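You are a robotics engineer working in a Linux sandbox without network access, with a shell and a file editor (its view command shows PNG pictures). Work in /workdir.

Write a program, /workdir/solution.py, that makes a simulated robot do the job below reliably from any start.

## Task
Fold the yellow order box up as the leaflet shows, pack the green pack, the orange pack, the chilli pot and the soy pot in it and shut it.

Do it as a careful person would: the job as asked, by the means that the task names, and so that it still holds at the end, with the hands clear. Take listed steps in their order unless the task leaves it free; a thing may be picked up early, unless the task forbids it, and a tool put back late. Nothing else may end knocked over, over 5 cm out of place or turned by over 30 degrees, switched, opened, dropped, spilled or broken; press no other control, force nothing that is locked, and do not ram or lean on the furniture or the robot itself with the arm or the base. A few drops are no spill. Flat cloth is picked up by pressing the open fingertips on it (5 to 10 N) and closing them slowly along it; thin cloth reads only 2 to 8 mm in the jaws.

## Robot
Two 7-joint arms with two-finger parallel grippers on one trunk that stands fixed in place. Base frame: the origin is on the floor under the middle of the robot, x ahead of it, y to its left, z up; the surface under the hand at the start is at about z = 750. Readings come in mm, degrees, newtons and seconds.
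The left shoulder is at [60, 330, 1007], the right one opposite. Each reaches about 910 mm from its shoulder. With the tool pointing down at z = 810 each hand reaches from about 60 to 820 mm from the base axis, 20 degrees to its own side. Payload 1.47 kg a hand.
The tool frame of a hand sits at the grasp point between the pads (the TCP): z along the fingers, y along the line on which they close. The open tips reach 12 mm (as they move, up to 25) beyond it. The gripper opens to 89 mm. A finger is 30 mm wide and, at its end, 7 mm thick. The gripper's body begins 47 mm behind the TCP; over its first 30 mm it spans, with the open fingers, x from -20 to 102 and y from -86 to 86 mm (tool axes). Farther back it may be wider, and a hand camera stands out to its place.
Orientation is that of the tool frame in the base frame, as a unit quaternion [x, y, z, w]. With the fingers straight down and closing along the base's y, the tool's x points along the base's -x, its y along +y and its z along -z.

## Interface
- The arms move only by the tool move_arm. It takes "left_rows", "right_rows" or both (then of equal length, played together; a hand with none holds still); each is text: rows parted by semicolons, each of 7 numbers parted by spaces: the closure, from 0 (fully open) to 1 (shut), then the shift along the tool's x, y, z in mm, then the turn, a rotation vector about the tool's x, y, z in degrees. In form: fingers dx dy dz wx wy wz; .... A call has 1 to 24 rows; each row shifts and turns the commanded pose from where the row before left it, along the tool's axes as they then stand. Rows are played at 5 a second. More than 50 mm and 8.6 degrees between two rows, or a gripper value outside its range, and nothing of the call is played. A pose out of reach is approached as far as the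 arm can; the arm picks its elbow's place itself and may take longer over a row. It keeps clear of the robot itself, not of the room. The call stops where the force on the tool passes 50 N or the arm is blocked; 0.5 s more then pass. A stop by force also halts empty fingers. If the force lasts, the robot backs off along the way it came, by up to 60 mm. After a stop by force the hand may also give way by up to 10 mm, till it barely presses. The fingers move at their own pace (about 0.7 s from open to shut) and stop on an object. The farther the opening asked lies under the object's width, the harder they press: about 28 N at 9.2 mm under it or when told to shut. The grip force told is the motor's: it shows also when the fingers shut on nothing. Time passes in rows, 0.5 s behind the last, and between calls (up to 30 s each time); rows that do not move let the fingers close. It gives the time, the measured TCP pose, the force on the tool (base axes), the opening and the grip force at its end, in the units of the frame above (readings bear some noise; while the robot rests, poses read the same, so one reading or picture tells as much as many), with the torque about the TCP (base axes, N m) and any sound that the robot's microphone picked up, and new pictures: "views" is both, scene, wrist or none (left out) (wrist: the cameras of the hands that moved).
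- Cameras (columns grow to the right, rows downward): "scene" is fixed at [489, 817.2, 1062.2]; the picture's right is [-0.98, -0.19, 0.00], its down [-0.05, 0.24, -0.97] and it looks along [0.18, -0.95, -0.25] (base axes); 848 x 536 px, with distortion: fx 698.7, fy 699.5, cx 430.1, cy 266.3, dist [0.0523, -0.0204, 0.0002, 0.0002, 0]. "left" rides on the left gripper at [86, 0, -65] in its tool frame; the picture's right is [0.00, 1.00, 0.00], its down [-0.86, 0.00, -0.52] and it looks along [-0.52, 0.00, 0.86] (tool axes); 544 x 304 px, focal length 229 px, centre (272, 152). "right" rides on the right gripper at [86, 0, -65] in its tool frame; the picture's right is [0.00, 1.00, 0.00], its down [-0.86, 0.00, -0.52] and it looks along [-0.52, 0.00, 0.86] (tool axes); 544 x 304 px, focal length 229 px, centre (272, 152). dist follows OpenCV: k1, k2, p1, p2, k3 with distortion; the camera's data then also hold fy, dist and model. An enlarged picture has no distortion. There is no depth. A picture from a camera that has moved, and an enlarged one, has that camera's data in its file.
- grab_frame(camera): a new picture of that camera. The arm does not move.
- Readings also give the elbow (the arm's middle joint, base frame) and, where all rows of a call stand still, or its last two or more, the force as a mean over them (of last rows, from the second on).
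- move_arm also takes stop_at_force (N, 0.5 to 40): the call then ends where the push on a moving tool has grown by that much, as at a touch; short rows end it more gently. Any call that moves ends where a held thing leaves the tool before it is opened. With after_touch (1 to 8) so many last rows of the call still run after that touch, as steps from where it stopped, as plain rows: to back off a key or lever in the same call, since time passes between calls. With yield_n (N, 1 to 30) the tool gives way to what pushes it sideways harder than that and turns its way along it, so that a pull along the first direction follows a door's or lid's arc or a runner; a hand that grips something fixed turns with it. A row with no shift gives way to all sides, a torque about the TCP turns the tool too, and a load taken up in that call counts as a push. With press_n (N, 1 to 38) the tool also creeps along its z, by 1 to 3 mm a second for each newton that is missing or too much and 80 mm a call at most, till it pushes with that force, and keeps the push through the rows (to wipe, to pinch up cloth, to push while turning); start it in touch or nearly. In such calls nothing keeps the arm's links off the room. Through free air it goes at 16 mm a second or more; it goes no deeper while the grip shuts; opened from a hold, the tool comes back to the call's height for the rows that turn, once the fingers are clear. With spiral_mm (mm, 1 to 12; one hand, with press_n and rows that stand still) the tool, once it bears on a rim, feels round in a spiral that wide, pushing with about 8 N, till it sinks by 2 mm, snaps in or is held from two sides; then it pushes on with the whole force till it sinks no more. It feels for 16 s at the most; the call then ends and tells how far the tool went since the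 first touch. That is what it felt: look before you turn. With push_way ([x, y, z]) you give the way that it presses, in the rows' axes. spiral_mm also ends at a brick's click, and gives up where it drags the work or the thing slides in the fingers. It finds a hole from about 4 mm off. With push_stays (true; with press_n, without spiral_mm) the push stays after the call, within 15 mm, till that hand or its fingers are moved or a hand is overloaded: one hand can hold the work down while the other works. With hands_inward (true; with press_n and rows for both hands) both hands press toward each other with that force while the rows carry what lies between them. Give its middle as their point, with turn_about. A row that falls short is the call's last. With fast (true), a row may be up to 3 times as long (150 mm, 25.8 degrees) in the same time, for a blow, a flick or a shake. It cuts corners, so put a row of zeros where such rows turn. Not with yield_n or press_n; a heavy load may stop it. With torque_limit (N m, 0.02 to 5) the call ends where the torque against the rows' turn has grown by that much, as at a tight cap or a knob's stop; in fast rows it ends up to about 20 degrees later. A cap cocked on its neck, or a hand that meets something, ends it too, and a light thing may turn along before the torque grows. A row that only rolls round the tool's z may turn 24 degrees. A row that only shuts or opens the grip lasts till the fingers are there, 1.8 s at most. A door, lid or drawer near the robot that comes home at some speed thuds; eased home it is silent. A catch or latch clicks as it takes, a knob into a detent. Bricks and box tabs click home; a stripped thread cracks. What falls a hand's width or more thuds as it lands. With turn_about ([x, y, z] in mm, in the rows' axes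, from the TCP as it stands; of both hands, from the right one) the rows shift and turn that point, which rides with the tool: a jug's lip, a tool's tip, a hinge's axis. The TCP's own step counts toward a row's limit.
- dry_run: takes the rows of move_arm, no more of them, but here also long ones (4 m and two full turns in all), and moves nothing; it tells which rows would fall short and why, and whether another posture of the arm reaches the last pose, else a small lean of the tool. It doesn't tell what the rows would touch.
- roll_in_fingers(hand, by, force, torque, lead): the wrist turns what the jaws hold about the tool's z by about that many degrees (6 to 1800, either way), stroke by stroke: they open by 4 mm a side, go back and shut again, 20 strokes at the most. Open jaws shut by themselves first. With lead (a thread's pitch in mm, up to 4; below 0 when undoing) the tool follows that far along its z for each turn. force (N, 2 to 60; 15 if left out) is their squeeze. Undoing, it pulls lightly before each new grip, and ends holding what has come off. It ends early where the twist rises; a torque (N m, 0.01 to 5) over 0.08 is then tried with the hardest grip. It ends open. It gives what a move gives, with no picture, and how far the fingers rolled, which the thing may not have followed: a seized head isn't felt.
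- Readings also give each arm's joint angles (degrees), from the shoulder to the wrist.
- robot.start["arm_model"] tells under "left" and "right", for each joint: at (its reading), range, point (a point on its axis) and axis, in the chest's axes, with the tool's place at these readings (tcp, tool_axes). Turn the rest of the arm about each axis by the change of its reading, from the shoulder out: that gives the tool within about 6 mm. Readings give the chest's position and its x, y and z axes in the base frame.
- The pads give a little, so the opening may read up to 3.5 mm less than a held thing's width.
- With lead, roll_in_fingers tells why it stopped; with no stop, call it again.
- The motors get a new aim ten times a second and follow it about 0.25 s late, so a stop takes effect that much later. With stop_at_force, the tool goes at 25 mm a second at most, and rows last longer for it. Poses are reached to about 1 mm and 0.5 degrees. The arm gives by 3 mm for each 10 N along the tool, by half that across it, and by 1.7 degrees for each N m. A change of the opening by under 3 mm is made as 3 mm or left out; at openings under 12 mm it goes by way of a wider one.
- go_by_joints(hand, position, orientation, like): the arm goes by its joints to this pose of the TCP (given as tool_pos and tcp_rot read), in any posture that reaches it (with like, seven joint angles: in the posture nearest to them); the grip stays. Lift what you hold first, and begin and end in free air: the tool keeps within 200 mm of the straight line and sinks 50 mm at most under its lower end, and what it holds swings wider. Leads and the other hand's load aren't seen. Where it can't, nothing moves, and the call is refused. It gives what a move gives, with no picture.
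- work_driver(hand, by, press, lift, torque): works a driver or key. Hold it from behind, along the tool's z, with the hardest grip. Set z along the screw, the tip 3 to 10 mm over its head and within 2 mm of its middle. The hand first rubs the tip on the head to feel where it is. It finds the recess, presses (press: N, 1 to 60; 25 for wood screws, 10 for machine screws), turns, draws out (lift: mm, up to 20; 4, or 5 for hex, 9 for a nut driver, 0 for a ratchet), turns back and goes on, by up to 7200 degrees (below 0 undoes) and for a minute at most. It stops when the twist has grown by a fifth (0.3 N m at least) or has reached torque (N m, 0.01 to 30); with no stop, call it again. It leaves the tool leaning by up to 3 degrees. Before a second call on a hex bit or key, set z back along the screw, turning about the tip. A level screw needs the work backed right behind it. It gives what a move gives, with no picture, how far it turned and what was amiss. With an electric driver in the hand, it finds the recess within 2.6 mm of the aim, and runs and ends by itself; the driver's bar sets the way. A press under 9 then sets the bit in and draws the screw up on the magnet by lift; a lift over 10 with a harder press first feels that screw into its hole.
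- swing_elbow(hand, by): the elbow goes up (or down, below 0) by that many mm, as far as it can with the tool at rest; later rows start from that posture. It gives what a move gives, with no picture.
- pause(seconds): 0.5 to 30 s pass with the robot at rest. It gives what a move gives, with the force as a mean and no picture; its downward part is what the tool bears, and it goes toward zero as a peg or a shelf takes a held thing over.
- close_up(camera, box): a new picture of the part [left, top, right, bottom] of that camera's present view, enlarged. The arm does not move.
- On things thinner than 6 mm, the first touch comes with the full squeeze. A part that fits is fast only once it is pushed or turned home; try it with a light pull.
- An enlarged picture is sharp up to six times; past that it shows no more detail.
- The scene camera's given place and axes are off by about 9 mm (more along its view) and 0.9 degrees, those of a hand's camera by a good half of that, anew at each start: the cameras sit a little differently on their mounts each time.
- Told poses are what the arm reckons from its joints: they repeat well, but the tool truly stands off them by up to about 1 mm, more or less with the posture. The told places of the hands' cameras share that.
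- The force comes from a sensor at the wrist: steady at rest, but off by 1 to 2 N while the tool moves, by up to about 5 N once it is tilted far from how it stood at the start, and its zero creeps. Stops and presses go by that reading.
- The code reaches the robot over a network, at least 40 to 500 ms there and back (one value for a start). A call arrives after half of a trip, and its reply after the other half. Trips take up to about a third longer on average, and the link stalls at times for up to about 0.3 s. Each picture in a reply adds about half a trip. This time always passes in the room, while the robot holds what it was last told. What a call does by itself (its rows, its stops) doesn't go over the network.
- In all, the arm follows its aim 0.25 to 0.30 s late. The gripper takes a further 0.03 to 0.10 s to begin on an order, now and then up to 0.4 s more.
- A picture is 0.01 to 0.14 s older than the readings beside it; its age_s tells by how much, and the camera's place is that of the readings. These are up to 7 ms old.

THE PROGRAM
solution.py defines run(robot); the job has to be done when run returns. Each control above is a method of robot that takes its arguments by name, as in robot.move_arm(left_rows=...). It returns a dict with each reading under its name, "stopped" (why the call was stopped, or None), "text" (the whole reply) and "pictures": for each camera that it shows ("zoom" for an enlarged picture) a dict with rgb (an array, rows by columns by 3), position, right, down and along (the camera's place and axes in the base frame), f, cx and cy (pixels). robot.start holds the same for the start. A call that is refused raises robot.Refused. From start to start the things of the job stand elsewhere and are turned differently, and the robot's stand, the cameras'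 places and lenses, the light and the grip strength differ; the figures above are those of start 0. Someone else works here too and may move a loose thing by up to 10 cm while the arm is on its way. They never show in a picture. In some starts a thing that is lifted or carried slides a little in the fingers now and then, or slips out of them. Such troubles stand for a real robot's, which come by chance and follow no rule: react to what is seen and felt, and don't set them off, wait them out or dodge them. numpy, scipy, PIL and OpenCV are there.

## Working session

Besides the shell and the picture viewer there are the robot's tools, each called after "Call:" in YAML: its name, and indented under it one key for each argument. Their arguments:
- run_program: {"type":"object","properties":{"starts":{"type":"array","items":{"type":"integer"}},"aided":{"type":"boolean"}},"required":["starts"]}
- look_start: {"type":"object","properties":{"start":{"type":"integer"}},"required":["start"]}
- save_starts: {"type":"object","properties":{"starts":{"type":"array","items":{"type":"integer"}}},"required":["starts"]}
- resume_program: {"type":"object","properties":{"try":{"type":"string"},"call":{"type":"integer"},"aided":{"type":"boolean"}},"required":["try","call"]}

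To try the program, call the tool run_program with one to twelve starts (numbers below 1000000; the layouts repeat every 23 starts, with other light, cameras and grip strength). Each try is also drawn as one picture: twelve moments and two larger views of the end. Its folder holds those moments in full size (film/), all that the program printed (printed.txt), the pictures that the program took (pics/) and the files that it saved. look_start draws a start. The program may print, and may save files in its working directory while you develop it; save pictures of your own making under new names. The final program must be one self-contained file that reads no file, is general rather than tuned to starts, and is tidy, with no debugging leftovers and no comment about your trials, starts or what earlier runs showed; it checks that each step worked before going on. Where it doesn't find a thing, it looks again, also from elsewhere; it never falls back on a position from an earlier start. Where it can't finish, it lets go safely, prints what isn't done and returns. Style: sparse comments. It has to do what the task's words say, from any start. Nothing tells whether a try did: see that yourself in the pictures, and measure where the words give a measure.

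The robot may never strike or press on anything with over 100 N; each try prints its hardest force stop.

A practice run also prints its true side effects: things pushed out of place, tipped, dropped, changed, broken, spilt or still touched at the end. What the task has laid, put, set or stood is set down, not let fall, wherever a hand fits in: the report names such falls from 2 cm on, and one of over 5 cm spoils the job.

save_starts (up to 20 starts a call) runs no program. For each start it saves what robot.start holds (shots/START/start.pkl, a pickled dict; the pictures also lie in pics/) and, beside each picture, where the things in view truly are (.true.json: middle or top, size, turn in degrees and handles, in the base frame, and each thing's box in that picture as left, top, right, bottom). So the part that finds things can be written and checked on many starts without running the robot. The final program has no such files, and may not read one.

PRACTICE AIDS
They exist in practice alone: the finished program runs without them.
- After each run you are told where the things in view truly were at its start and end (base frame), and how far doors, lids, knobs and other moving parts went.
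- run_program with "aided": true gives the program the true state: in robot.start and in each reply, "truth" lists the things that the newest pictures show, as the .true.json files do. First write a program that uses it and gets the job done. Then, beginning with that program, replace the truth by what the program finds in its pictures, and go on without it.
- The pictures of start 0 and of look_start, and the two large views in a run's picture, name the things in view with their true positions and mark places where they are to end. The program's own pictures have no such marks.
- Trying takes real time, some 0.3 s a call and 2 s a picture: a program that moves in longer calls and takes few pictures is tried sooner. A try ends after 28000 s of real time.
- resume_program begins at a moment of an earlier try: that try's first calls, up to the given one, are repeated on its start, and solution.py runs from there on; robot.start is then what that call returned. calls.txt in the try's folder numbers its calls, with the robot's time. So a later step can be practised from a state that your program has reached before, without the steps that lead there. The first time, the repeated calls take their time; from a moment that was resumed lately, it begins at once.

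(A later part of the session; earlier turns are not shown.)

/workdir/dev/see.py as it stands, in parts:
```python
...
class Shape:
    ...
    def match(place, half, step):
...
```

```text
truly, parts that move: yellow order box left inner wall turns from 90 (shut) to 0 (open) degrees: 0 at the start, 0 to 102.6 on the way, 86.4 at the end; yellow order box left wall top turns from 90 (shut) to 0 (open) degrees: 0 at the start, 0 to 103.4 on the way, 93 at the end; yellow order box left outer wall turns from 90 (shut) to 0 (open) degrees: -0 at the start, -0 to 90.4 on the way, 89.5 at the end; yellow order box left back ear turns from 90 (shut) to 0 (open) degrees: 0 at the start, -68 to 160.1 on the way, 89.5 at the end; yellow order box left front ear turns from 90 (shut) to 0 (open) degrees: -0 at the start, -0.1 to 158.4 on the way, 89.5 at the end; yellow order box left lid wing turns from 90 (shut) to 0 (open) degrees: 0 at the start, 0 to 172 on the way, 103.2 at the end; yellow order box right inner wall turns from 90 (shut) to 0 (open) degrees: 0 at the start, -0.3 to 88.2 on the way, 86.9 at the end; yellow order box right wall top turns from 90 (shut) to 0 (open) degrees: 0 at the start, -0.3 to 102.2 on the way, 93.2 at the end
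The chilli pot slipped out of the fingers.
The box is folded, packed and shut.

start 206: the program ran to its end; ended at 1211 s after 442 calls; force stops 0; side effects: none; picture: runs/069_start206/film.png
truly, at the start (base frame, mm): yellow order box middle [463.0, -1.0, 751.0], turned -111.0 degrees; green pack middle [452.0, 323.0, 764.0], turned -84.0 degrees; yellow order box inside top [467.0, -3.0, 752.0], turned -111.0 degrees; orange pack middle [463.0, -267.0, 764.0], turned -111.0 degrees; chilli pot middle [569.0, 319.0, 764.0], turned -111.0 degrees; soy pot middle [554.0, -258.0, 764.0], turned -84.0 degrees; yellow order box left front ear middle [426.0, 143.0, 751.0], turned to -0.0 degrees (shut 90.0, open 0.0); yellow order box left wall top middle [519.0, 146.0, 751.0], turned to 0.0 degrees (shut 90.0, open 0.0); yellow order box left outer wall middle [508.0, 117.0, 751.0], turned to -0.0 degrees (shut 90.0, open 0.0); yellow order box left inner wall middle [529.0, 175.0, 751.0], turned to 0.0 degrees (shut 90.0, open 0.0); yellow order box right outer wall middle [419.0, -120.0, 751.0], turned to -0.0 degrees (shut 90.0, open 0.0); yellow order box right wall top middle [408.0, -149.0, 751.0], turned to 0.0 degrees (shut 90.0, open 0.0); yellow order box right back ear middle [501.0, -145.0, 751.0], turned to 0.0 degrees (shut 90.0, open 0.0); yellow order box right inner wall middle [397.0, -178.0, 751.0], turned to 0.0 degrees (shut 90.0, open 0.0); yellow order box front wall middle [382.0, 29.0, 751.0], turned to 0.0 degrees (shut 90.0, open 0.0); yellow order box right front ear middle [341.0, -85.0, 751.0], turned to -0.0 degrees (shut 90.0, open 0.0)
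truly, at the end (base frame, mm): yellow order box right wall top middle [490.0, -56.0, 808.0], turned to 86.4 degrees (shut 90.0, open 0.0); yellow order box left wall top middle [483.0, 136.0, 808.0], turned to 92.6 degrees (shut 90.0, open 0.0); yellow order box right outer wall middle [490.0, -58.0, 780.0], turned to 89.5 degrees (shut 90.0, open 0.0); yellow order box right lid wing middle [488.0, -46.0, 785.0], turned to 101.4 degrees (shut 90.0, open 0.0); yellow order box left outer wall middle [483.0, 139.0, 780.0], turned to 89.6 degrees (shut 90.0, open 0.0); yellow order box right inner wall middle [490.0, -53.0, 780.0], turned to 92.9 degrees (shut 90.0, open 0.0); yellow order box left lid wing middle [482.0, 125.0, 785.0], turned to 103.2 degrees (shut 90.0, open 0.0); yellow order box left inner wall middle [483.0, 134.0, 780.0], turned to 87.5 degrees (shut 90.0, open 0.0); yellow order box lid middle [486.0, 40.0, 806.0], turned to 91.0 degrees (shut 90.0, open 0.0); yellow order box back wall middle [544.0, 42.0, 780.0], turned to 91.1 degrees (shut 90.0, open 0.0); yellow order box front wall middle [428.0, 38.0, 779.0], turned to 89.3 degrees (shut 90.0, open 0.0)
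truly, parts that move: yellow order box left front ear turns from 90 (shut) to 0 (open) degrees: -0 at the start, -0 to 157.7 on the way, 89.5 at the end; yellow order box left wall top turns from 90 (shut) to 0 (open) degrees: 0 at the start, 0 to 103.4 on the way, 92.6 at the end; yellow order box left outer wall turns from 90 (shut) to 0 (open) degrees: -0 at the start, -0 to 90.4 on the way, 89.6 at the end; yellow order box left inner wall turns from 90 (shut) to 0 (open) degrees: 0 at the start, 0 to 102.9 on the way, 87.5 at the end; yellow order box right outer wall turns from 90 (shut) to 0 (open) degrees: -0 at the start, -0.2 to 90.4 on the way, 89.5 at the end; yellow order box right wall top turns from 90 (shut) to 0 (open) degrees: 0 at the start, -0.2 to 87.9 on the way, 86.4 at the end; yellow order box right back ear turns from 90 (shut) to 0 (open) degrees: 0 at the start, -40.2 to 156.3 on the way, 89.5 at the end; yellow order box right inner wall turns from 90 (shut) to 0 (open) degrees: 0 at the start, -0.2 to 120.1 on the way, 92.9 at the end
The green pack slipped out of the fingers.
The box is folded, packed and shut.

start 207: the program ran to its end; ended at 1150 s after 448 calls; force stops 0; side effects: none; picture: runs/069_start207/film.png
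truly, at the start (base frame, mm): yellow order box middle [614.0, -117.0, 751.0], turned 16.0 degrees; green pack middle [527.0, 298.0, 764.0], turned -103.0 degrees; yellow order box inside top [613.0, -113.0, 752.0], turned 16.0 degrees; orange pack middle [521.0, -351.0, 764.0], turned -71.0 degrees; chilli pot middle [666.0, 297.0, 764.0], turned -119.0 degrees; soy pot middle [667.0, -305.0, 764.0], turned -76.0 degrees; yellow order box left front ear middle [522.0, -233.0, 751.0], turned to -0.0 degrees (shut 90.0, open 0.0); yellow order box front wall middle [639.0, -200.0, 751.0], turned to 0.0 degrees (shut 90.0, open 0.0); yellow order box left outer wall middle [493.0, -153.0, 751.0], turned to -0.0 degrees (shut 90.0, open 0.0); yellow order box left wall top middle [463.0, -161.0, 751.0], turned to 0.0 degrees (shut 90.0, open 0.0); yellow order box tuck flap middle [542.0, 129.0, 751.0], turned to -0.0 degrees (shut 90.0, open 0.0); yellow order box left inner wall middle [434.0, -170.0, 751.0], turned to 0.0 degrees (shut 90.0, open 0.0); yellow order box left lid wing middle [458.0, 20.0, 751.0], turned to 0.0 degrees (shut 90.0, open 0.0); yellow order box lid middle [566.0, 49.0, 751.0], turned to 0.0 degrees (shut 90.0, open 0.0); yellow order box right front ear middle [755.0, -164.0, 751.0], turned to -0.0 degrees (shut 90.0, open 0.0); yellow order box left back ear middle [474.0, -69.0, 751.0], turned to 0.0 degrees (shut 90.0, open 0.0)
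truly, at the end (base frame, mm): yellow order box right wall top middle [482.0, -112.0, 808.0], turned to 86.9 degrees (shut 90.0, open 0.0); yellow order box left wall top middle [479.0, 81.0, 808.0], turned to 93.6 degrees (shut 90.0, open 0.0); yellow order box right outer wall middle [482.0, -114.0, 780.0], turned to 89.5 degrees (shut 90.0, open 0.0); yellow order box right lid wing middle [481.0, -104.0, 785.0], turned to 94.7 degrees (shut 90.0, open 0.0); yellow order box left outer wall middle [479.0, 83.0, 780.0], turned to 89.6 degrees (shut 90.0, open 0.0); yellow order box right inner wall middle [482.0, -109.0, 780.0], turned to 92.4 degrees (shut 90.0, open 0.0); yellow order box left lid wing middle [478.0, 70.0, 785.0], turned to 103.2 degrees (shut 90.0, open 0.0); yellow order box left inner wall middle [479.0, 78.0, 780.0], turned to 86.6 degrees (shut 90.0, open 0.0); yellow order box lid middle [481.0, -16.0, 806.0], turned to 91.0 degrees (shut 90.0, open 0.0); yellow order box back wall middle [538.0, -15.0, 780.0], turned to 91.1 degrees (shut 90.0, open 0.0); yellow order box front wall middle [422.0, -17.0, 779.0], turned to 89.3 degrees (shut 90.0, open 0.0)
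truly, parts that move: yellow order box left front ear turns from 90 (shut) to 0 (open) degrees: -0 at the start, -0.1 to 156.8 on the way, 89.5 at the end; yellow order box front wall turns from 90 (shut) to 0 (open) degrees: 0 at the start, 0 to 135.8 on the way, 89.3 at the end; yellow order box left outer wall turns from 90 (shut) to 0 (open) degrees: -0 at the start, -0.1 to 90.4 on the way, 89.6 at the end; yellow order box left wall top turns from 90 (shut) to 0 (open) degrees: 0 at the start, 0 to 103.4 on the way, 93.6 at the end; yellow order box tuck flap turns from 90 (shut) to 0 (open) degrees: -0 at the start, -0.9 to 138.5 on the way, 88.6 at the end; yellow order box left inner wall turns from 90 (shut) to 0 (open) degrees: 0 at the start, 0 to 104.4 on the way, 86.6 at the end; yellow order box left lid wing turns from 90 (shut) to 0 (open) degrees: 0 at the start, 0 to 172 on the way, 103.2 at the end; yellow order box lid turns from 90 (shut) to 0 (open) degrees: 0 at the start, -0.6 to 91 on the way, 91 at the end
The box is folded, packed and shut.

start 208: the program ran to its end; ended at 1072 s after 411 calls; force stops 0; side effects: none; picture: runs/069_start208/film.png
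truly, at the start (base frame, mm): yellow order box middle [465.0, -111.0, 751.0], turned -67.0 degrees; green pack middle [431.0, 215.0, 764.0], turned -92.0 degrees; yellow order box inside top [469.0, -109.0, 752.0], turned -67.0 degrees; orange pack middle [448.0, -406.0, 764.0], turned -82.0 degrees; chilli pot middle [585.0, 243.0, 764.0], turned -112.0 degrees; soy pot middle [564.0, -361.0, 764.0], turned -86.0 degrees; yellow order box right front ear middle [434.0, -256.0, 751.0], turned to -0.0 degrees (shut 90.0, open 0.0); yellow order box left inner wall middle [391.0, 62.0, 751.0], turned to 0.0 degrees (shut 90.0, open 0.0); yellow order box left back ear middle [496.0, 35.0, 751.0], turned to 0.0 degrees (shut 90.0, open 0.0); yellow order box left wall top middle [403.0, 34.0, 751.0], turned to 0.0 degrees (shut 90.0, open 0.0); yellow order box left outer wall middle [415.0, 6.0, 751.0], turned to -0.0 degrees (shut 90.0, open 0.0); yellow order box right inner wall middle [539.0, -284.0, 751.0], turned to 0.0 degrees (shut 90.0, open 0.0); yellow order box right wall top middle [527.0, -256.0, 751.0], turned to 0.0 degrees (shut 90.0, open 0.0); yellow order box right outer wall middle [515.0, -228.0, 751.0], turned to -0.0 degrees (shut 90.0, open 0.0); yellow order box left lid wing middle [582.0, 60.0, 751.0], turned to 0.0 degrees (shut 90.0, open 0.0); yellow order box left front ear middle [339.0, -32.0, 751.0], turned to -0.0 degrees (shut 90.0, open 0.0)
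truly, at the end (base frame, mm): yellow order box right wall top middle [486.0, -110.0, 808.0], turned to 95.1 degrees (shut 90.0, open 0.0); yellow order box left wall top middle [478.0, 82.0, 808.0], turned to 95.2 degrees (shut 90.0, open 0.0); yellow order box right outer wall middle [486.0, -112.0, 780.0], turned to 89.6 degrees (shut 90.0, open 0.0); yellow order box right lid wing middle [485.0, -102.0, 785.0], turned to 95.1 degrees (shut 90.0, open 0.0); yellow order box left outer wall middle [478.0, 85.0, 780.0], turned to 89.6 degrees (shut 90.0, open 0.0); yellow order box left lid wing middle [477.0, 71.0, 785.0], turned to 103.2 degrees (shut 90.0, open 0.0); yellow order box right inner wall middle [486.0, -107.0, 780.0], turned to 84.2 degrees (shut 90.0, open 0.0); yellow order box left inner wall middle [478.0, 79.0, 780.0], turned to 84.1 degrees (shut 90.0, open 0.0); yellow order box lid middle [482.0, -14.0, 806.0], turned to 91.2 degrees (shut 90.0, open 0.0); yellow order box back wall middle [540.0, -11.0, 780.0], turned to 90.9 degrees (shut 90.0, open 0.0); yellow order box front wall middle [423.0, -16.0, 779.0], turned to 89.3 degrees (shut 90.0, open 0.0); box leaflet middle [885.0, -77.0, 883.0], turned -95.0 degrees
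truly, parts that move: yellow order box right front ear turns from 90 (shut) to 0 (open) degrees: -0 at the start, -0 to 157.4 on the way, 89.5 at the end; yellow order box left inner wall turns from 90 (shut) to 0 (open) degrees: 0 at the start, 0 to 102.1 on the way, 84.1 at the end; yellow order box left back ear turns from 90 (shut) to 0 (open) degrees: 0 at the start, -65.7 to 157.5 on the way, 89.5 at the end; yellow order box left wall top turns from 90 (shut) to 0 (open) degrees: 0 at the start, 0 to 103.4 on the way, 95.2 at the end; yellow order box left outer wall turns from 90 (shut) to 0 (open) degrees: -0 at the start, -0 to 90.4 on the way, 89.6 at the end; yellow order box right inner wall turns from 90 (shut) to 0 (open) degrees: 0 at the start, -0.1 to 104.1 on the way, 84.2 at the end; yellow order box right wall top turns from 90 (shut) to 0 (open) degrees: 0 at the start, -0.3 to 100.6 on the way, 95.1 at the end; yellow order box right outer wall turns from 90 (shut) to 0 (open) degrees: -0 at the start, -0.1 to 90.4 on the way, 89.6 at the end
The box is folded, packed and shut.

start 209: the program ran to its end; ended at 1077 s after 385 calls; force stops 0; side effects: none; picture: runs/069_start209/film.png
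truly, at the start (base frame, mm): yellow order box middle [578.0, 7.0, 751.0], turned -72.0 degrees; green pack middle [574.0, 370.0, 764.0], turned -93.0 degrees; yellow order box inside top [581.0, 9.0, 752.0], turned -72.0 degrees; orange pack middle [572.0, -253.0, 764.0], turned -82.0 degrees; chilli pot middle [687.0, 326.0, 764.0], turned -64.0 degrees; soy pot middle [707.0, -308.0, 764.0], turned -113.0 degrees; yellow order box right front ear middle [535.0, -135.0, 751.0], turned to -0.0 degrees (shut 90.0, open 0.0); yellow order box left front ear middle [458.0, 96.0, 751.0], turned to -0.0 degrees (shut 90.0, open 0.0); yellow order box left inner wall middle [518.0, 186.0, 751.0], turned to 0.0 degrees (shut 90.0, open 0.0); yellow order box left wall top middle [528.0, 157.0, 751.0], turned to 0.0 degrees (shut 90.0, open 0.0); yellow order box front wall middle [495.0, -20.0, 751.0], turned to 0.0 degrees (shut 90.0, open 0.0); yellow order box left outer wall middle [538.0, 128.0, 751.0], turned to -0.0 degrees (shut 90.0, open 0.0); yellow order box right outer wall middle [617.0, -113.0, 751.0], turned to -0.0 degrees (shut 90.0, open 0.0); yellow order box right wall top middle [627.0, -142.0, 751.0], turned to 0.0 degrees (shut 90.0, open 0.0); yellow order box right inner wall middle [637.0, -171.0, 751.0], turned to 0.0 degrees (shut 90.0, open 0.0); yellow order box left back ear middle [620.0, 150.0, 751.0], turned to 0.0 degrees (shut 90.0, open 0.0)
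truly, at the end (base frame, mm): yellow order box left wall top middle [541.0, 138.0, 808.0], turned to 90.0 degrees (shut 90.0, open 0.0); yellow order box right wall top middle [535.0, -54.0, 808.0], turned to 89.1 degrees (shut 90.0, open 0.0); yellow order box left outer wall middle [541.0, 141.0, 780.0], turned to 89.5 degrees (shut 90.0, open 0.0); yellow order box right outer wall middle [535.0, -56.0, 780.0], turned to 89.5 degrees (shut 90.0, open 0.0); yellow order box right lid wing middle [534.0, -46.0, 785.0], turned to 94.9 degrees (shut 90.0, open 0.0); yellow order box left lid wing middle [540.0, 127.0, 785.0], turned to 103.2 degrees (shut 90.0, open 0.0); yellow order box left inner wall middle [541.0, 136.0, 780.0], turned to 89.4 degrees (shut 90.0, open 0.0); yellow order box right inner wall middle [535.0, -51.0, 780.0], turned to 90.1 degrees (shut 90.0, open 0.0); yellow order box lid middle [538.0, 42.0, 806.0], turned to 91.1 degrees (shut 90.0, open 0.0); yellow order box back wall middle [596.0, 40.0, 780.0], turned to 91.0 degrees (shut 90.0, open 0.0); yellow order box front wall middle [479.0, 44.0, 779.0], turned to 89.3 degrees (shut 90.0, open 0.0); yellow order box tuck flap middle [481.0, 44.0, 778.0], turned to 88.5 degrees (shut 90.0, open 0.0)
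truly, parts that move: yellow order box right front ear turns from 90 (shut) to 0 (open) degrees: -0 at the start, -0.4 to 158.6 on the way, 89.5 at the end; yellow order box left front ear turns from 90 (shut) to 0 (open) degrees: -0 at the start, -0.4 to 159.2 on the way, 89.5 at the end; yellow order box left inner wall turns from 90 (shut) to 0 (open) degrees: 0 at the start, 0 to 90.3 on the way, 89.4 at the end; yellow order box left wall top turns from 90 (shut) to 0 (open) degrees: 0 at the start, 0 to 103.5 on the way, 90 at the end; yellow order box front wall turns from 90 (shut) to 0 (open) degrees: 0 at the start, 0 to 137.2 on the way, 89.3 at the end; yellow order box left outer wall turns from 90 (shut) to 0 (open) degrees: -0 at the start, -0 to 90.4 on the way, 89.5 at the end; yellow order box right outer wall turns from 90 (shut) to 0 (open) degrees: -0 at the start, -0 to 90.4 on the way, 89.5 at the end; yellow order box right wall top turns from 90 (shut) to 0 (open) degrees: 0 at the start, -0.3 to 97.8 on the way, 89.1 at the end
The box is folded, packed and shut.

start 210: the program ran to its end; ended at 1237 s after 427 calls; force stops 0; side effects: none; picture: runs/069_start210/film.png
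truly, at the start (base frame, mm): yellow order box middle [479.0, 8.0, 751.0], turned -119.0 degrees; green pack middle [441.0, 305.0, 764.0], turned -61.0 degrees; yellow order box inside top [483.0, 6.0, 752.0], turned -119.0 degrees; orange pack middle [426.0, -329.0, 764.0], turned -90.0 degrees; chilli pot middle [536.0, 291.0, 764.0], turned -81.0 degrees; soy pot middle [560.0, -303.0, 764.0], turned -79.0 degrees; yellow order box right lid wing middle [577.0, -175.0, 751.0], turned to 0.0 degrees (shut 90.0, open 0.0); yellow order box right back ear middle [494.0, -140.0, 751.0], turned to 0.0 degrees (shut 90.0, open 0.0); yellow order box lid middle [630.0, -77.0, 751.0], turned to 0.0 degrees (shut 90.0, open 0.0); yellow order box tuck flap middle [702.0, -117.0, 751.0], turned to -0.0 degrees (shut 90.0, open 0.0); yellow order box right wall top middle [402.0, -130.0, 751.0], turned to 0.0 degrees (shut 90.0, open 0.0); yellow order box back wall middle [555.0, -35.0, 751.0], turned to -0.0 degrees (shut 90.0, open 0.0); yellow order box right outer wall middle [417.0, -103.0, 751.0], turned to -0.0 degrees (shut 90.0, open 0.0); yellow order box right inner wall middle [387.0, -156.0, 751.0], turned to 0.0 degrees (shut 90.0, open 0.0); yellow order box front wall middle [403.0, 50.0, 751.0], turned to 0.0 degrees (shut 90.0, open 0.0); yellow order box left front ear middle [464.0, 156.0, 751.0], turned to -0.0 degrees (shut 90.0, open 0.0)
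truly, at the end (base frame, mm): yellow order box right wall top middle [487.0, -107.0, 808.0], turned to 94.7 degrees (shut 90.0, open 0.0); yellow order box left wall top middle [487.0, 85.0, 808.0], turned to 93.6 degrees (shut 90.0, open 0.0); yellow order box right outer wall middle [487.0, -110.0, 780.0], turned to 89.6 degrees (shut 90.0, open 0.0); yellow order box right lid wing middle [486.0, -99.0, 785.0], turned to 95.6 degrees (shut 90.0, open 0.0); yellow order box left outer wall middle [487.0, 87.0, 780.0], turned to 89.6 degrees (shut 90.0, open 0.0); yellow order box left lid wing middle [486.0, 74.0, 785.0], turned to 103.2 degrees (shut 90.0, open 0.0); yellow order box right inner wall middle [487.0, -105.0, 780.0], turned to 84.6 degrees (shut 90.0, open 0.0); yellow order box left inner wall middle [487.0, 83.0, 780.0], turned to 86.5 degrees (shut 90.0, open 0.0); yellow order box lid middle [487.0, -11.0, 806.0], turned to 91.1 degrees (shut 90.0, open 0.0); yellow order box back wall middle [545.0, -11.0, 780.0], turned to 91.0 degrees (shut 90.0, open 0.0); yellow order box front wall middle [428.0, -11.0, 779.0], turned to 89.3 degrees (shut 90.0, open 0.0); box leaflet middle [858.0, -11.0, 883.0], turned -84.0 degrees
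truly, parts that move: yellow order box right lid wing turns from 90 (shut) to 0 (open) degrees: 0 at the start, 0 to 172 on the way, 95.6 at the end; yellow order box right back ear turns from 90 (shut) to 0 (open) degrees: 0 at the start, -67.5 to 157.7 on the way, 89.5 at the end; yellow order box lid turns from 90 (shut) to 0 (open) degrees: 0 at the start, -4.2 to 91.1 on the way, 91.1 at the end; yellow order box tuck flap turns from 90 (shut) to 0 (open) degrees: -0 at the start, -0.9 to 137.9 on the way, 88.5 at the end; yellow order box right wall top turns from 90 (shut) to 0 (open) degrees: 0 at the start, -0.3 to 101.3 on the way, 94.7 at the end; yellow order box back wall turns from 90 (shut) to 0 (open) degrees: -0 at the start, -0 to 164.7 on the way, 91 at the end; yellow order box right outer wall turns from 90 (shut) to 0 (open) degrees: -0 at the start, -0 to 90.4 on the way, 89.6 at the end; yellow order box right inner wall turns from 90 (shut) to 0 (open) degrees: 0 at the start, -0.2 to 103 on the way, 84.6 at the end
The box is folded, packed and shut.

start 211: the program ran to its end; ended at 1296 s after 444 calls; force stops 0; side effects: none; picture: runs/069_start211/film.png
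truly, at the start (base frame, mm): yellow order box middle [535.0, -71.0, 751.0], turned -137.0 degrees; green pack middle [503.0, 264.0, 764.0], turned -73.0 degrees; yellow order box inside top [538.0, -74.0, 752.0], turned -137.0 degrees; orange pack middle [490.0, -355.0, 764.0], turned -95.0 degrees; chilli pot middle [602.0, 249.0, 764.0], turned -114.0 degrees; soy pot middle [634.0, -379.0, 764.0], turned -113.0 degrees; yellow order box right inner wall middle [398.0, -200.0, 751.0], turned to 0.0 degrees (shut 90.0, open 0.0); yellow order box right wall top middle [420.0, -179.0, 751.0], turned to 0.0 degrees (shut 90.0, open 0.0); yellow order box right outer wall middle [443.0, -158.0, 751.0], turned to -0.0 degrees (shut 90.0, open 0.0); yellow order box right back ear middle [505.0, -216.0, 751.0], turned to 0.0 degrees (shut 90.0, open 0.0); yellow order box front wall middle [475.0, -8.0, 751.0], turned to 0.0 degrees (shut 90.0, open 0.0); yellow order box left front ear middle [565.0, 75.0, 751.0], turned to -0.0 degrees (shut 90.0, open 0.0); yellow order box right front ear middle [388.0, -92.0, 751.0], turned to -0.0 degrees (shut 90.0, open 0.0); yellow order box right lid wing middle [574.0, -274.0, 751.0], turned to 0.0 degrees (shut 90.0, open 0.0); yellow order box left outer wall middle [627.0, 16.0, 751.0], turned to -0.0 degrees (shut 90.0, open 0.0); yellow order box back wall middle [595.0, -134.0, 751.0], turned to -0.0 degrees (shut 90.0, open 0.0)
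truly, at the end (base frame, mm): yellow order box right wall top middle [480.0, -113.0, 808.0], turned to 89.2 degrees (shut 90.0, open 0.0); yellow order box left wall top middle [483.0, 79.0, 808.0], turned to 89.3 degrees (shut 90.0, open 0.0); yellow order box right outer wall middle [480.0, -115.0, 780.0], turned to 89.6 degrees (shut 90.0, open 0.0); yellow order box right lid wing middle [479.0, -103.0, 785.0], turned to 101.5 degrees (shut 90.0, open 0.0); yellow order box left outer wall middle [483.0, 82.0, 780.0], turned to 89.5 degrees (shut 90.0, open 0.0); yellow order box right inner wall middle [480.0, -110.0, 780.0], turned to 90.7 degrees (shut 90.0, open 0.0); yellow order box left lid wing middle [481.0, 68.0, 785.0], turned to 103.2 degrees (shut 90.0, open 0.0); yellow order box left inner wall middle [483.0, 77.0, 780.0], turned to 90.2 degrees (shut 90.0, open 0.0); yellow order box left front ear middle [450.0, 80.0, 778.0], turned to 89.5 degrees (shut 90.0, open 0.0); yellow order box lid middle [481.0, -17.0, 806.0], turned to 90.9 degrees (shut 90.0, open 0.0); yellow order box back wall middle [539.0, -18.0, 780.0], turned to 91.2 degrees (shut 90.0, open 0.0); yellow order box front wall middle [422.0, -16.0, 779.0], turned to 89.3 degrees (shut 90.0, open 0.0); yellow order box tuck flap middle [424.0, -16.0, 778.0], turned to 88.7 degrees (shut 90.0, open 0.0)
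truly, parts that move: yellow order box right inner wall turns from 90 (shut) to 0 (open) degrees: 0 at the start, -0.4 to 105.9 on the way, 90.7 at the end; yellow order box right wall top turns from 90 (shut) to 0 (open) degrees: 0 at the start, -0.5 to 101.1 on the way, 89.2 at the end; yellow order box right outer wall turns from 90 (shut) to 0 (open) degrees: -0 at the start, -0 to 90.4 on the way, 89.6 at the end; yellow order box right back ear turns from 90 (shut) to 0 (open) degrees: 0 at the start, -59.7 to 157.2 on the way, 89.5 at the end; yellow order box front wall turns from 90 (shut) to 0 (open) degrees: 0 at the start, 0 to 134.1 on the way, 89.3 at the end; yellow order box left front ear turns from 90 (shut) to 0 (open) degrees: -0 at the start, -0 to 158.1 on the way, 89.5 at the end; yellow order box right front ear turns from 90 (shut) to 0 (open) degrees: -0 at the start, -0 to 158.9 on the way, 89.5 at the end; yellow order box right lid wing turns from 90 (shut) to 0 (open) degrees: 0 at the start, 0 to 172 on the way, 101.5 at the end
The box is folded, packed and shut.

start 212: the program ran to its end; ended at 1117 s after 400 calls; force stops 0; side effects: none; picture: runs/069_start212/film.png
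truly, at the start (base frame, mm): yellow order box middle [489.0, -76.0, 751.0], turned -63.0 degrees; green pack middle [425.0, 264.0, 764.0], turned -89.0 degrees; yellow order box inside top [493.0, -75.0, 752.0], turned -63.0 degrees; orange pack middle [443.0, -301.0, 764.0], turned -115.0 degrees; chilli pot middle [545.0, 316.0, 764.0], turned -77.0 degrees; soy pot middle [591.0, -357.0, 764.0], turned -58.0 degrees; yellow order box right inner wall middle [574.0, -244.0, 751.0], turned to 0.0 degrees (shut 90.0, open 0.0); yellow order box right wall top middle [561.0, -217.0, 751.0], turned to 0.0 degrees (shut 90.0, open 0.0); yellow order box right outer wall middle [547.0, -190.0, 751.0], turned to -0.0 degrees (shut 90.0, open 0.0); yellow order box left inner wall middle [404.0, 91.0, 751.0], turned to 0.0 degrees (shut 90.0, open 0.0); yellow order box left wall top middle [418.0, 64.0, 751.0], turned to 0.0 degrees (shut 90.0, open 0.0); yellow order box left back ear middle [510.0, 71.0, 751.0], turned to 0.0 degrees (shut 90.0, open 0.0); yellow order box left outer wall middle [432.0, 37.0, 751.0], turned to -0.0 degrees (shut 90.0, open 0.0); yellow order box right front ear middle [468.0, -224.0, 751.0], turned to -0.0 degrees (shut 90.0, open 0.0); yellow order box right back ear middle [620.0, -146.0, 751.0], turned to 0.0 degrees (shut 90.0, open 0.0); yellow order box left lid wing middle [595.0, 102.0, 751.0], turned to 0.0 degrees (shut 90.0, open 0.0)
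truly, at the end (base frame, mm): yellow order box right wall top middle [490.0, -109.0, 808.0], turned to 89.6 degrees (shut 90.0, open 0.0); yellow order box left wall top middle [483.0, 83.0, 808.0], turned to 89.1 degrees (shut 90.0, open 0.0); yellow order box right outer wall middle [490.0, -111.0, 780.0], turned to 89.6 degrees (shut 90.0, open 0.0); yellow order box right lid wing middle [489.0, -99.0, 785.0], turned to 101.5 degrees (shut 90.0, open 0.0); yellow order box right inner wall middle [490.0, -106.0, 780.0], turned to 90.4 degrees (shut 90.0, open 0.0); yellow order box left outer wall middle [483.0, 86.0, 780.0], turned to 89.5 degrees (shut 90.0, open 0.0); yellow order box left lid wing middle [482.0, 72.0, 785.0], turned to 103.2 degrees (shut 90.0, open 0.0); yellow order box left inner wall middle [483.0, 81.0, 780.0], turned to 90.1 degrees (shut 90.0, open 0.0); yellow order box lid middle [487.0, -13.0, 806.0], turned to 91.4 degrees (shut 90.0, open 0.0); yellow order box back wall middle [544.0, -11.0, 780.0], turned to 90.7 degrees (shut 90.0, open 0.0); yellow order box front wall middle [427.0, -15.0, 779.0], turned to 89.3 degrees (shut 90.0, open 0.0); yellow order box tuck flap middle [430.0, -15.0, 778.0], turned to 88.2 degrees (shut 90.0, open 0.0)
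truly, parts that move: yellow order box right inner wall turns from 90 (shut) to 0 (open) degrees: 0 at the start, -0.1 to 91.3 on the way, 90.4 at the end; yellow order box right wall top turns from 90 (shut) to 0 (open) degrees: 0 at the start, -0.3 to 100.6 on the way, 89.6 at the end; yellow order box right outer wall turns from 90 (shut) to 0 (open) degrees: -0 at the start, -0 to 90.4 on the way, 89.6 at the end; yellow order box left inner wall turns from 90 (shut) to 0 (open) degrees: 0 at the start, 0 to 91.4 on the way, 90.1 at the end; yellow order box left wall top turns from 90 (shut) to 0 (open) degrees: 0 at the start, 0 to 103.3 on the way, 89.1 at the end; yellow order box left back ear turns from 90 (shut) to 0 (open) degrees: 0 at the start, -55.7 to 156.5 on the way, 89.5 at the end; yellow order box left outer wall turns from 90 (shut) to 0 (open) degrees: -0 at the start, -0 to 90.4 on the way, 89.5 at the end; yellow order box right front ear turns from 90 (shut) to 0 (open) degrees: -0 at the start, -0 to 158.3 on the way, 89.5 at the end
The box is folded, packed and shut.

start 213: the program ran to its end; ended at 1106 s after 406 calls; force stops 0; side effects: none; picture: runs/069_start213/film.png
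truly, at the start (base frame, mm): yellow order box middle [521.0, -105.0, 751.0], turned -37.0 degrees; green pack middle [476.0, 271.0, 764.0], turned -88.0 degrees; yellow order box inside top [523.0, -102.0, 752.0], turned -37.0 degrees; orange pack middle [504.0, -332.0, 764.0], turned -81.0 degrees; chilli pot middle [626.0, 304.0, 764.0], turned -85.0 degrees; soy pot middle [627.0, -317.0, 764.0], turned -81.0 degrees; yellow order box left back ear middle [476.0, 37.0, 751.0], turned to 0.0 degrees (shut 90.0, open 0.0); yellow order box left lid wing middle [539.0, 101.0, 751.0], turned to 0.0 degrees (shut 90.0, open 0.0); yellow order box left inner wall middle [371.0, 9.0, 751.0], turned to -0.0 degrees (shut 90.0, open 0.0); yellow order box left wall top middle [395.0, -9.0, 751.0], turned to -0.0 degrees (shut 90.0, open 0.0); yellow order box left outer wall middle [420.0, -28.0, 751.0], turned to -0.0 degrees (shut 90.0, open 0.0); yellow order box back wall middle [574.0, -36.0, 751.0], turned to -0.0 degrees (shut 90.0, open 0.0); yellow order box lid middle [626.0, 32.0, 751.0], turned to 0.0 degrees (shut 90.0, open 0.0); yellow order box front wall middle [468.0, -174.0, 751.0], turned to 0.0 degrees (shut 90.0, open 0.0); yellow order box left front ear middle [372.0, -99.0, 751.0], turned to -0.0 degrees (shut 90.0, open 0.0); yellow order box tuck flap middle [676.0, 98.0, 751.0], turned to -0.0 degrees (shut 90.0, open 0.0)
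truly, at the end (base frame, mm): yellow order box left wall top middle [484.0, 84.0, 808.0], turned to 93.8 degrees (shut 90.0, open 0.0); yellow order box right wall top middle [473.0, -108.0, 808.0], turned to 94.7 degrees (shut 90.0, open 0.0); yellow order box left outer wall middle [484.0, 86.0, 780.0], turned to 89.6 degrees (shut 90.0, open 0.0); yellow order box right outer wall middle [473.0, -110.0, 780.0], turned to 89.6 degrees (shut 90.0, open 0.0); yellow order box right lid wing middle [472.0, -100.0, 785.0], turned to 95.1 degrees (shut 90.0, open 0.0); yellow order box left lid wing middle [482.0, 73.0, 785.0], turned to 103.2 degrees (shut 90.0, open 0.0); yellow order box left inner wall middle [484.0, 82.0, 780.0], turned to 86.3 degrees (shut 90.0, open 0.0); yellow order box right inner wall middle [473.0, -105.0, 780.0], turned to 84.6 degrees (shut 90.0, open 0.0); yellow order box lid middle [478.0, -12.0, 806.0], turned to 91.1 degrees (shut 90.0, open 0.0); yellow order box back wall middle [536.0, -15.0, 780.0], turned to 90.9 degrees (shut 90.0, open 0.0); yellow order box front wall middle [419.0, -9.0, 779.0], turned to 89.3 degrees (shut 90.0, open 0.0); yellow order box tuck flap middle [422.0, -9.0, 778.0], turned to 88.4 degrees (shut 90.0, open 0.0)
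truly, parts that move: yellow order box left back ear turns from 90 (shut) to 0 (open) degrees: 0 at the start, -61.8 to 156.7 on the way, 89.5 at the end; yellow order box left lid wing turns from 90 (shut) to 0 (open) degrees: 0 at the start, 0 to 172 on the way, 103.2 at the end; yellow order box left inner wall turns from 90 (shut) to 0 (open) degrees: -0 at the start, -0 to 86.5 on the way, 86.3 at the end; yellow order box left wall top turns from 90 (shut) to 0 (open) degrees: -0 at the start, -0 to 103.4 on the way, 93.8 at the end; yellow order box left outer wall turns from 90 (shut) to 0 (open) degrees: -0 at the start, -0 to 90.4 on the way, 89.6 at the end; yellow order box back wall turns from 90 (shut) to 0 (open) degrees: -0 at the start, -0 to 162.8 on the way, 90.9 at the end; yellow order box lid turns from 90 (shut) to 0 (open) degrees: 0 at the start, -2.8 to 91.1 on the way, 91.1 at the end; yellow order box front wall turns from 90 (shut) to 0 (open) degrees: 0 at the start, 0 to 135.9 on the way, 89.3 at the end
The box is folded, packed and shut.

start 214: the program ran to its end; ended at 1272 s after 495 calls; force stops 0; side effects: none; picture: runs/069_start214/film.png
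truly, at the start (base frame, mm): yellow order box middle [404.0, 35.0, 751.0], turned -91.0 degrees; green pack middle [376.0, 365.0, 764.0], turned -74.0 degrees; yellow order box inside top [408.0, 35.0, 752.0], turned -91.0 degrees; orange pack middle [400.0, -249.0, 764.0], turned -84.0 degrees; chilli pot middle [490.0, 389.0, 764.0], turned -97.0 degrees; soy pot middle [499.0, -221.0, 764.0], turned -116.0 degrees; yellow order box right outer wall middle [402.0, -92.0, 751.0], turned to -0.0 degrees (shut 90.0, open 0.0); yellow order box right wall top middle [401.0, -123.0, 751.0], turned to 0.0 degrees (shut 90.0, open 0.0); yellow order box right inner wall middle [401.0, -153.0, 751.0], turned to 0.0 degrees (shut 90.0, open 0.0); yellow order box right front ear middle [316.0, -86.0, 751.0], turned to -0.0 degrees (shut 90.0, open 0.0); yellow order box left inner wall middle [407.0, 223.0, 751.0], turned to 0.0 degrees (shut 90.0, open 0.0); yellow order box left wall top middle [406.0, 192.0, 751.0], turned to 0.0 degrees (shut 90.0, open 0.0); yellow order box right back ear middle [487.0, -88.0, 751.0], turned to 0.0 degrees (shut 90.0, open 0.0); yellow order box left outer wall middle [406.0, 162.0, 751.0], turned to -0.0 degrees (shut 90.0, open 0.0); yellow order box left front ear middle [320.0, 158.0, 751.0], turned to -0.0 degrees (shut 90.0, open 0.0); yellow order box front wall middle [317.0, 36.0, 751.0], turned to 0.0 degrees (shut 90.0, open 0.0)
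truly, at the end (base frame, mm): yellow order box right wall top middle [493.0, -27.0, 808.0], turned to 87.4 degrees (shut 90.0, open 0.0); yellow order box left wall top middle [486.0, 165.0, 808.0], turned to 89.0 degrees (shut 90.0, open 0.0); yellow order box right outer wall middle [493.0, -29.0, 780.0], turned to 89.5 degrees (shut 90.0, open 0.0); yellow order box right lid wing middle [492.0, -19.0, 785.0], turned to 94.8 degrees (shut 90.0, open 0.0); yellow order box left outer wall middle [486.0, 168.0, 780.0], turned to 89.5 degrees (shut 90.0, open 0.0); yellow order box left lid wing middle [485.0, 154.0, 785.0], turned to 103.2 degrees (shut 90.0, open 0.0); yellow order box right inner wall middle [493.0, -24.0, 780.0], turned to 91.8 degrees (shut 90.0, open 0.0); yellow order box left inner wall middle [486.0, 162.0, 780.0], turned to 90.2 degrees (shut 90.0, open 0.0); yellow order box lid middle [490.0, 69.0, 806.0], turned to 91.3 degrees (shut 90.0, open 0.0); yellow order box back wall middle [548.0, 71.0, 780.0], turned to 90.8 degrees (shut 90.0, open 0.0); yellow order box front wall middle [431.0, 67.0, 779.0], turned to 89.3 degrees (shut 90.0, open 0.0); box leaflet middle [858.0, 101.0, 883.0], turned -105.0 degrees
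truly, parts that move: yellow order box right outer wall turns from 90 (shut) to 0 (open) degrees: -0 at the start, -0 to 90.4 on the way, 89.5 at the end; yellow order box right wall top turns from 90 (shut) to 0 (open) degrees: 0 at the start, -0.4 to 88.8 on the way, 87.4 at the end; yellow order box right inner wall turns from 90 (shut) to 0 (open) degrees: 0 at the start, -0.2 to 97.5 on the way, 91.8 at the end; yellow order box right front ear turns from 90 (shut) to 0 (open) degrees: -0 at the start, -0.1 to 157.4 on the way, 89.5 at the end; yellow order box left inner wall turns from 90 (shut) to 0 (open) degrees: 0 at the start, 0 to 91.5 on the way, 90.2 at the end; yellow order box left wall top turns from 90 (shut) to 0 (open) degrees: 0 at the start, 0 to 103.3 on the way, 89 at the end; yellow order box right back ear turns from 90 (shut) to 0 (open) degrees: 0 at the start, -49.7 to 157.5 on the way, 89.5 at the end; yellow order box left outer wall turns from 90 (shut) to 0 (open) degrees: -0 at the start, -0 to 90.4 on the way, 89.5 at the end
The soy pot slipped out of the fingers.
The box is folded, packed and shut.
```

```bash
cd /workdir
cat > dev/check.py <<'E'
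import sys, glob, os, re, cv2, numpy as np
run=sys.argv[1]
A,B=[],[]
for d in sorted(glob.glob('runs/%s_*'%run)):
    ps=sorted(glob.glob(d+'/pics/*_left.png'), key=lambda p:int(re.match(r'\d+',os.path.basename(p)).group()))
    for L,p in ((A,ps[-3]),(B,ps[-1])):
        im=cv2.resize(cv2.imread(p)[140:304,190:360],None,fx=2,fy=2,interpolation=cv2.INTER_CUBIC)
        cv2.putText(im,d.split('start')[1],(5,22),0,.8,(255,0,255),2); L.append(im)
for L,n in ((A,'contents'),(B,'lids')):
    while len(L)%4: L.append(L[0]*0)
    cv2.imwrite('tmp/%s_%s.png'%(run,n),np.vstack([np.hstack(L[i:i+4]) for i in range(0,len(L),4)]))
E
python3 dev/check.py 069
```

```text
(no output)
```

View /workdir/tmp/069_contents.png

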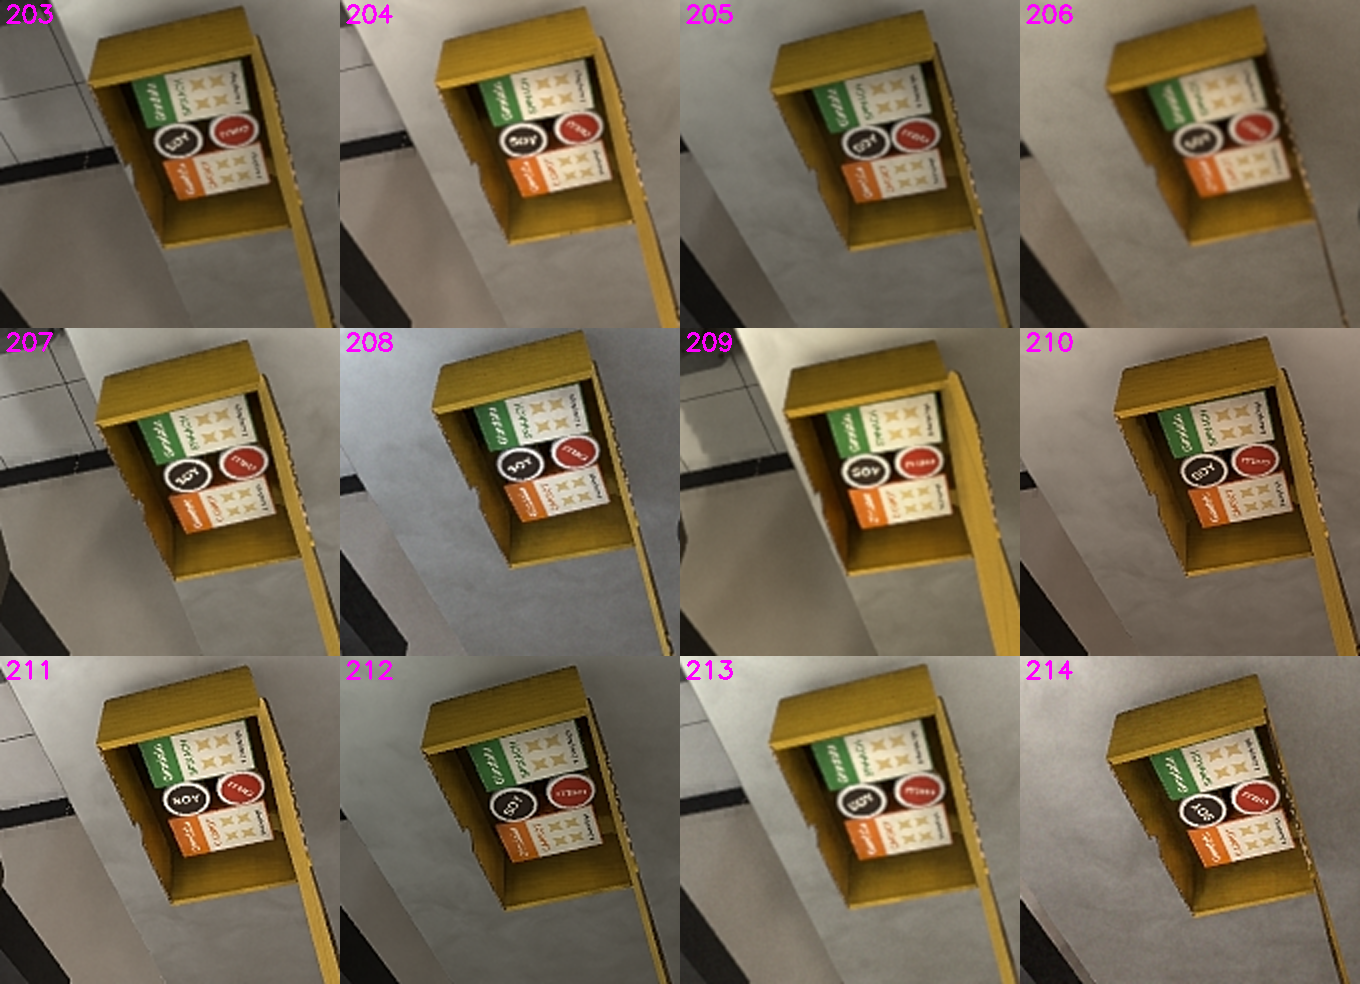

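View /workdir/tmp/069_lids.png

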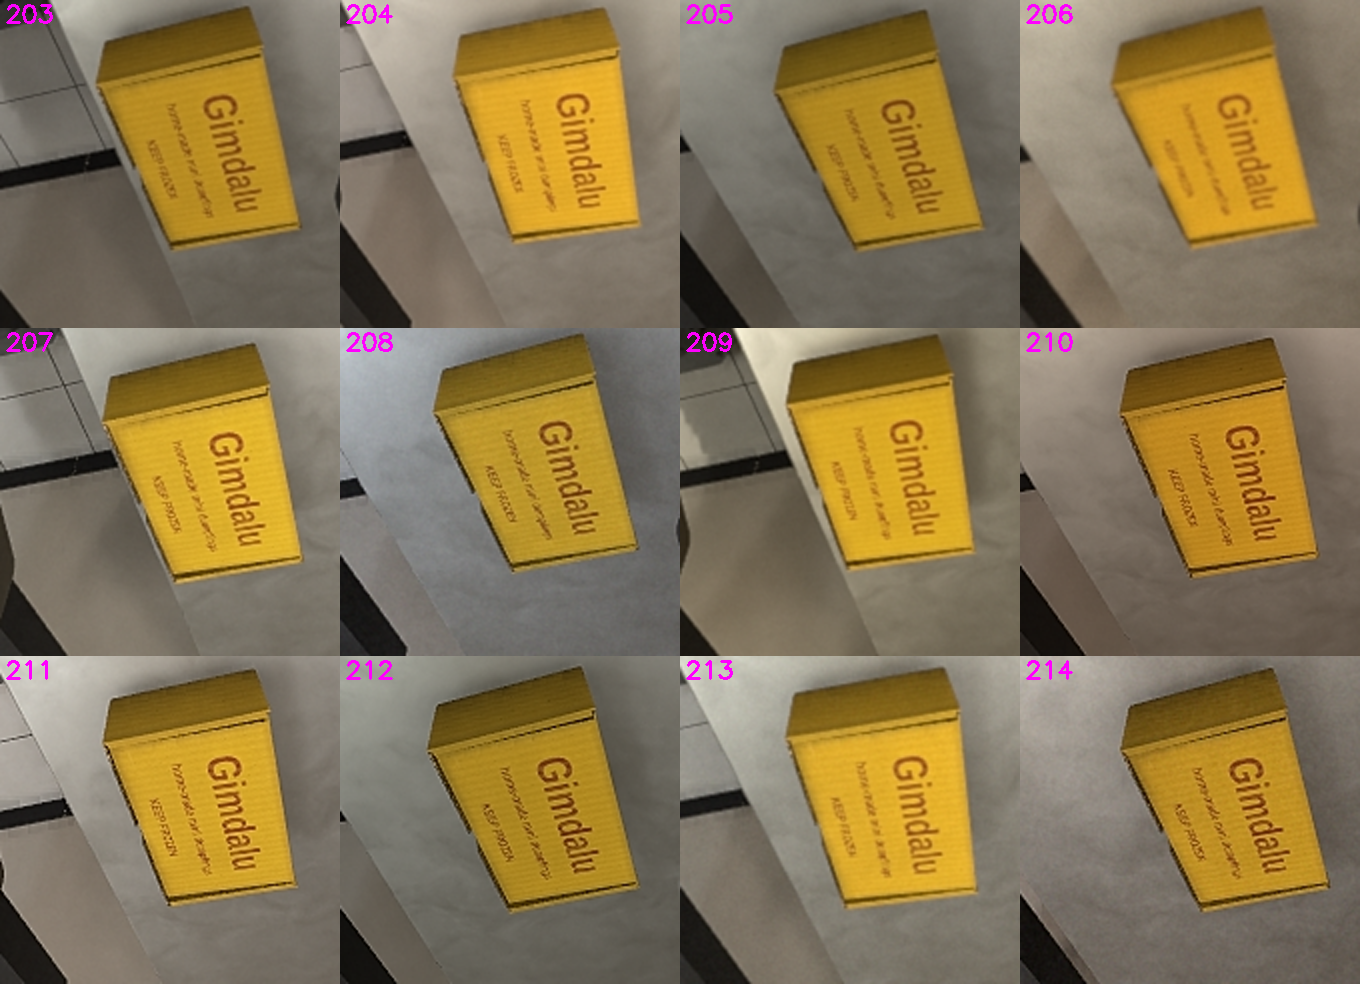

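```bash
cd /workdir && cmp solution.py final_069.py
```

```text
(no output)
```

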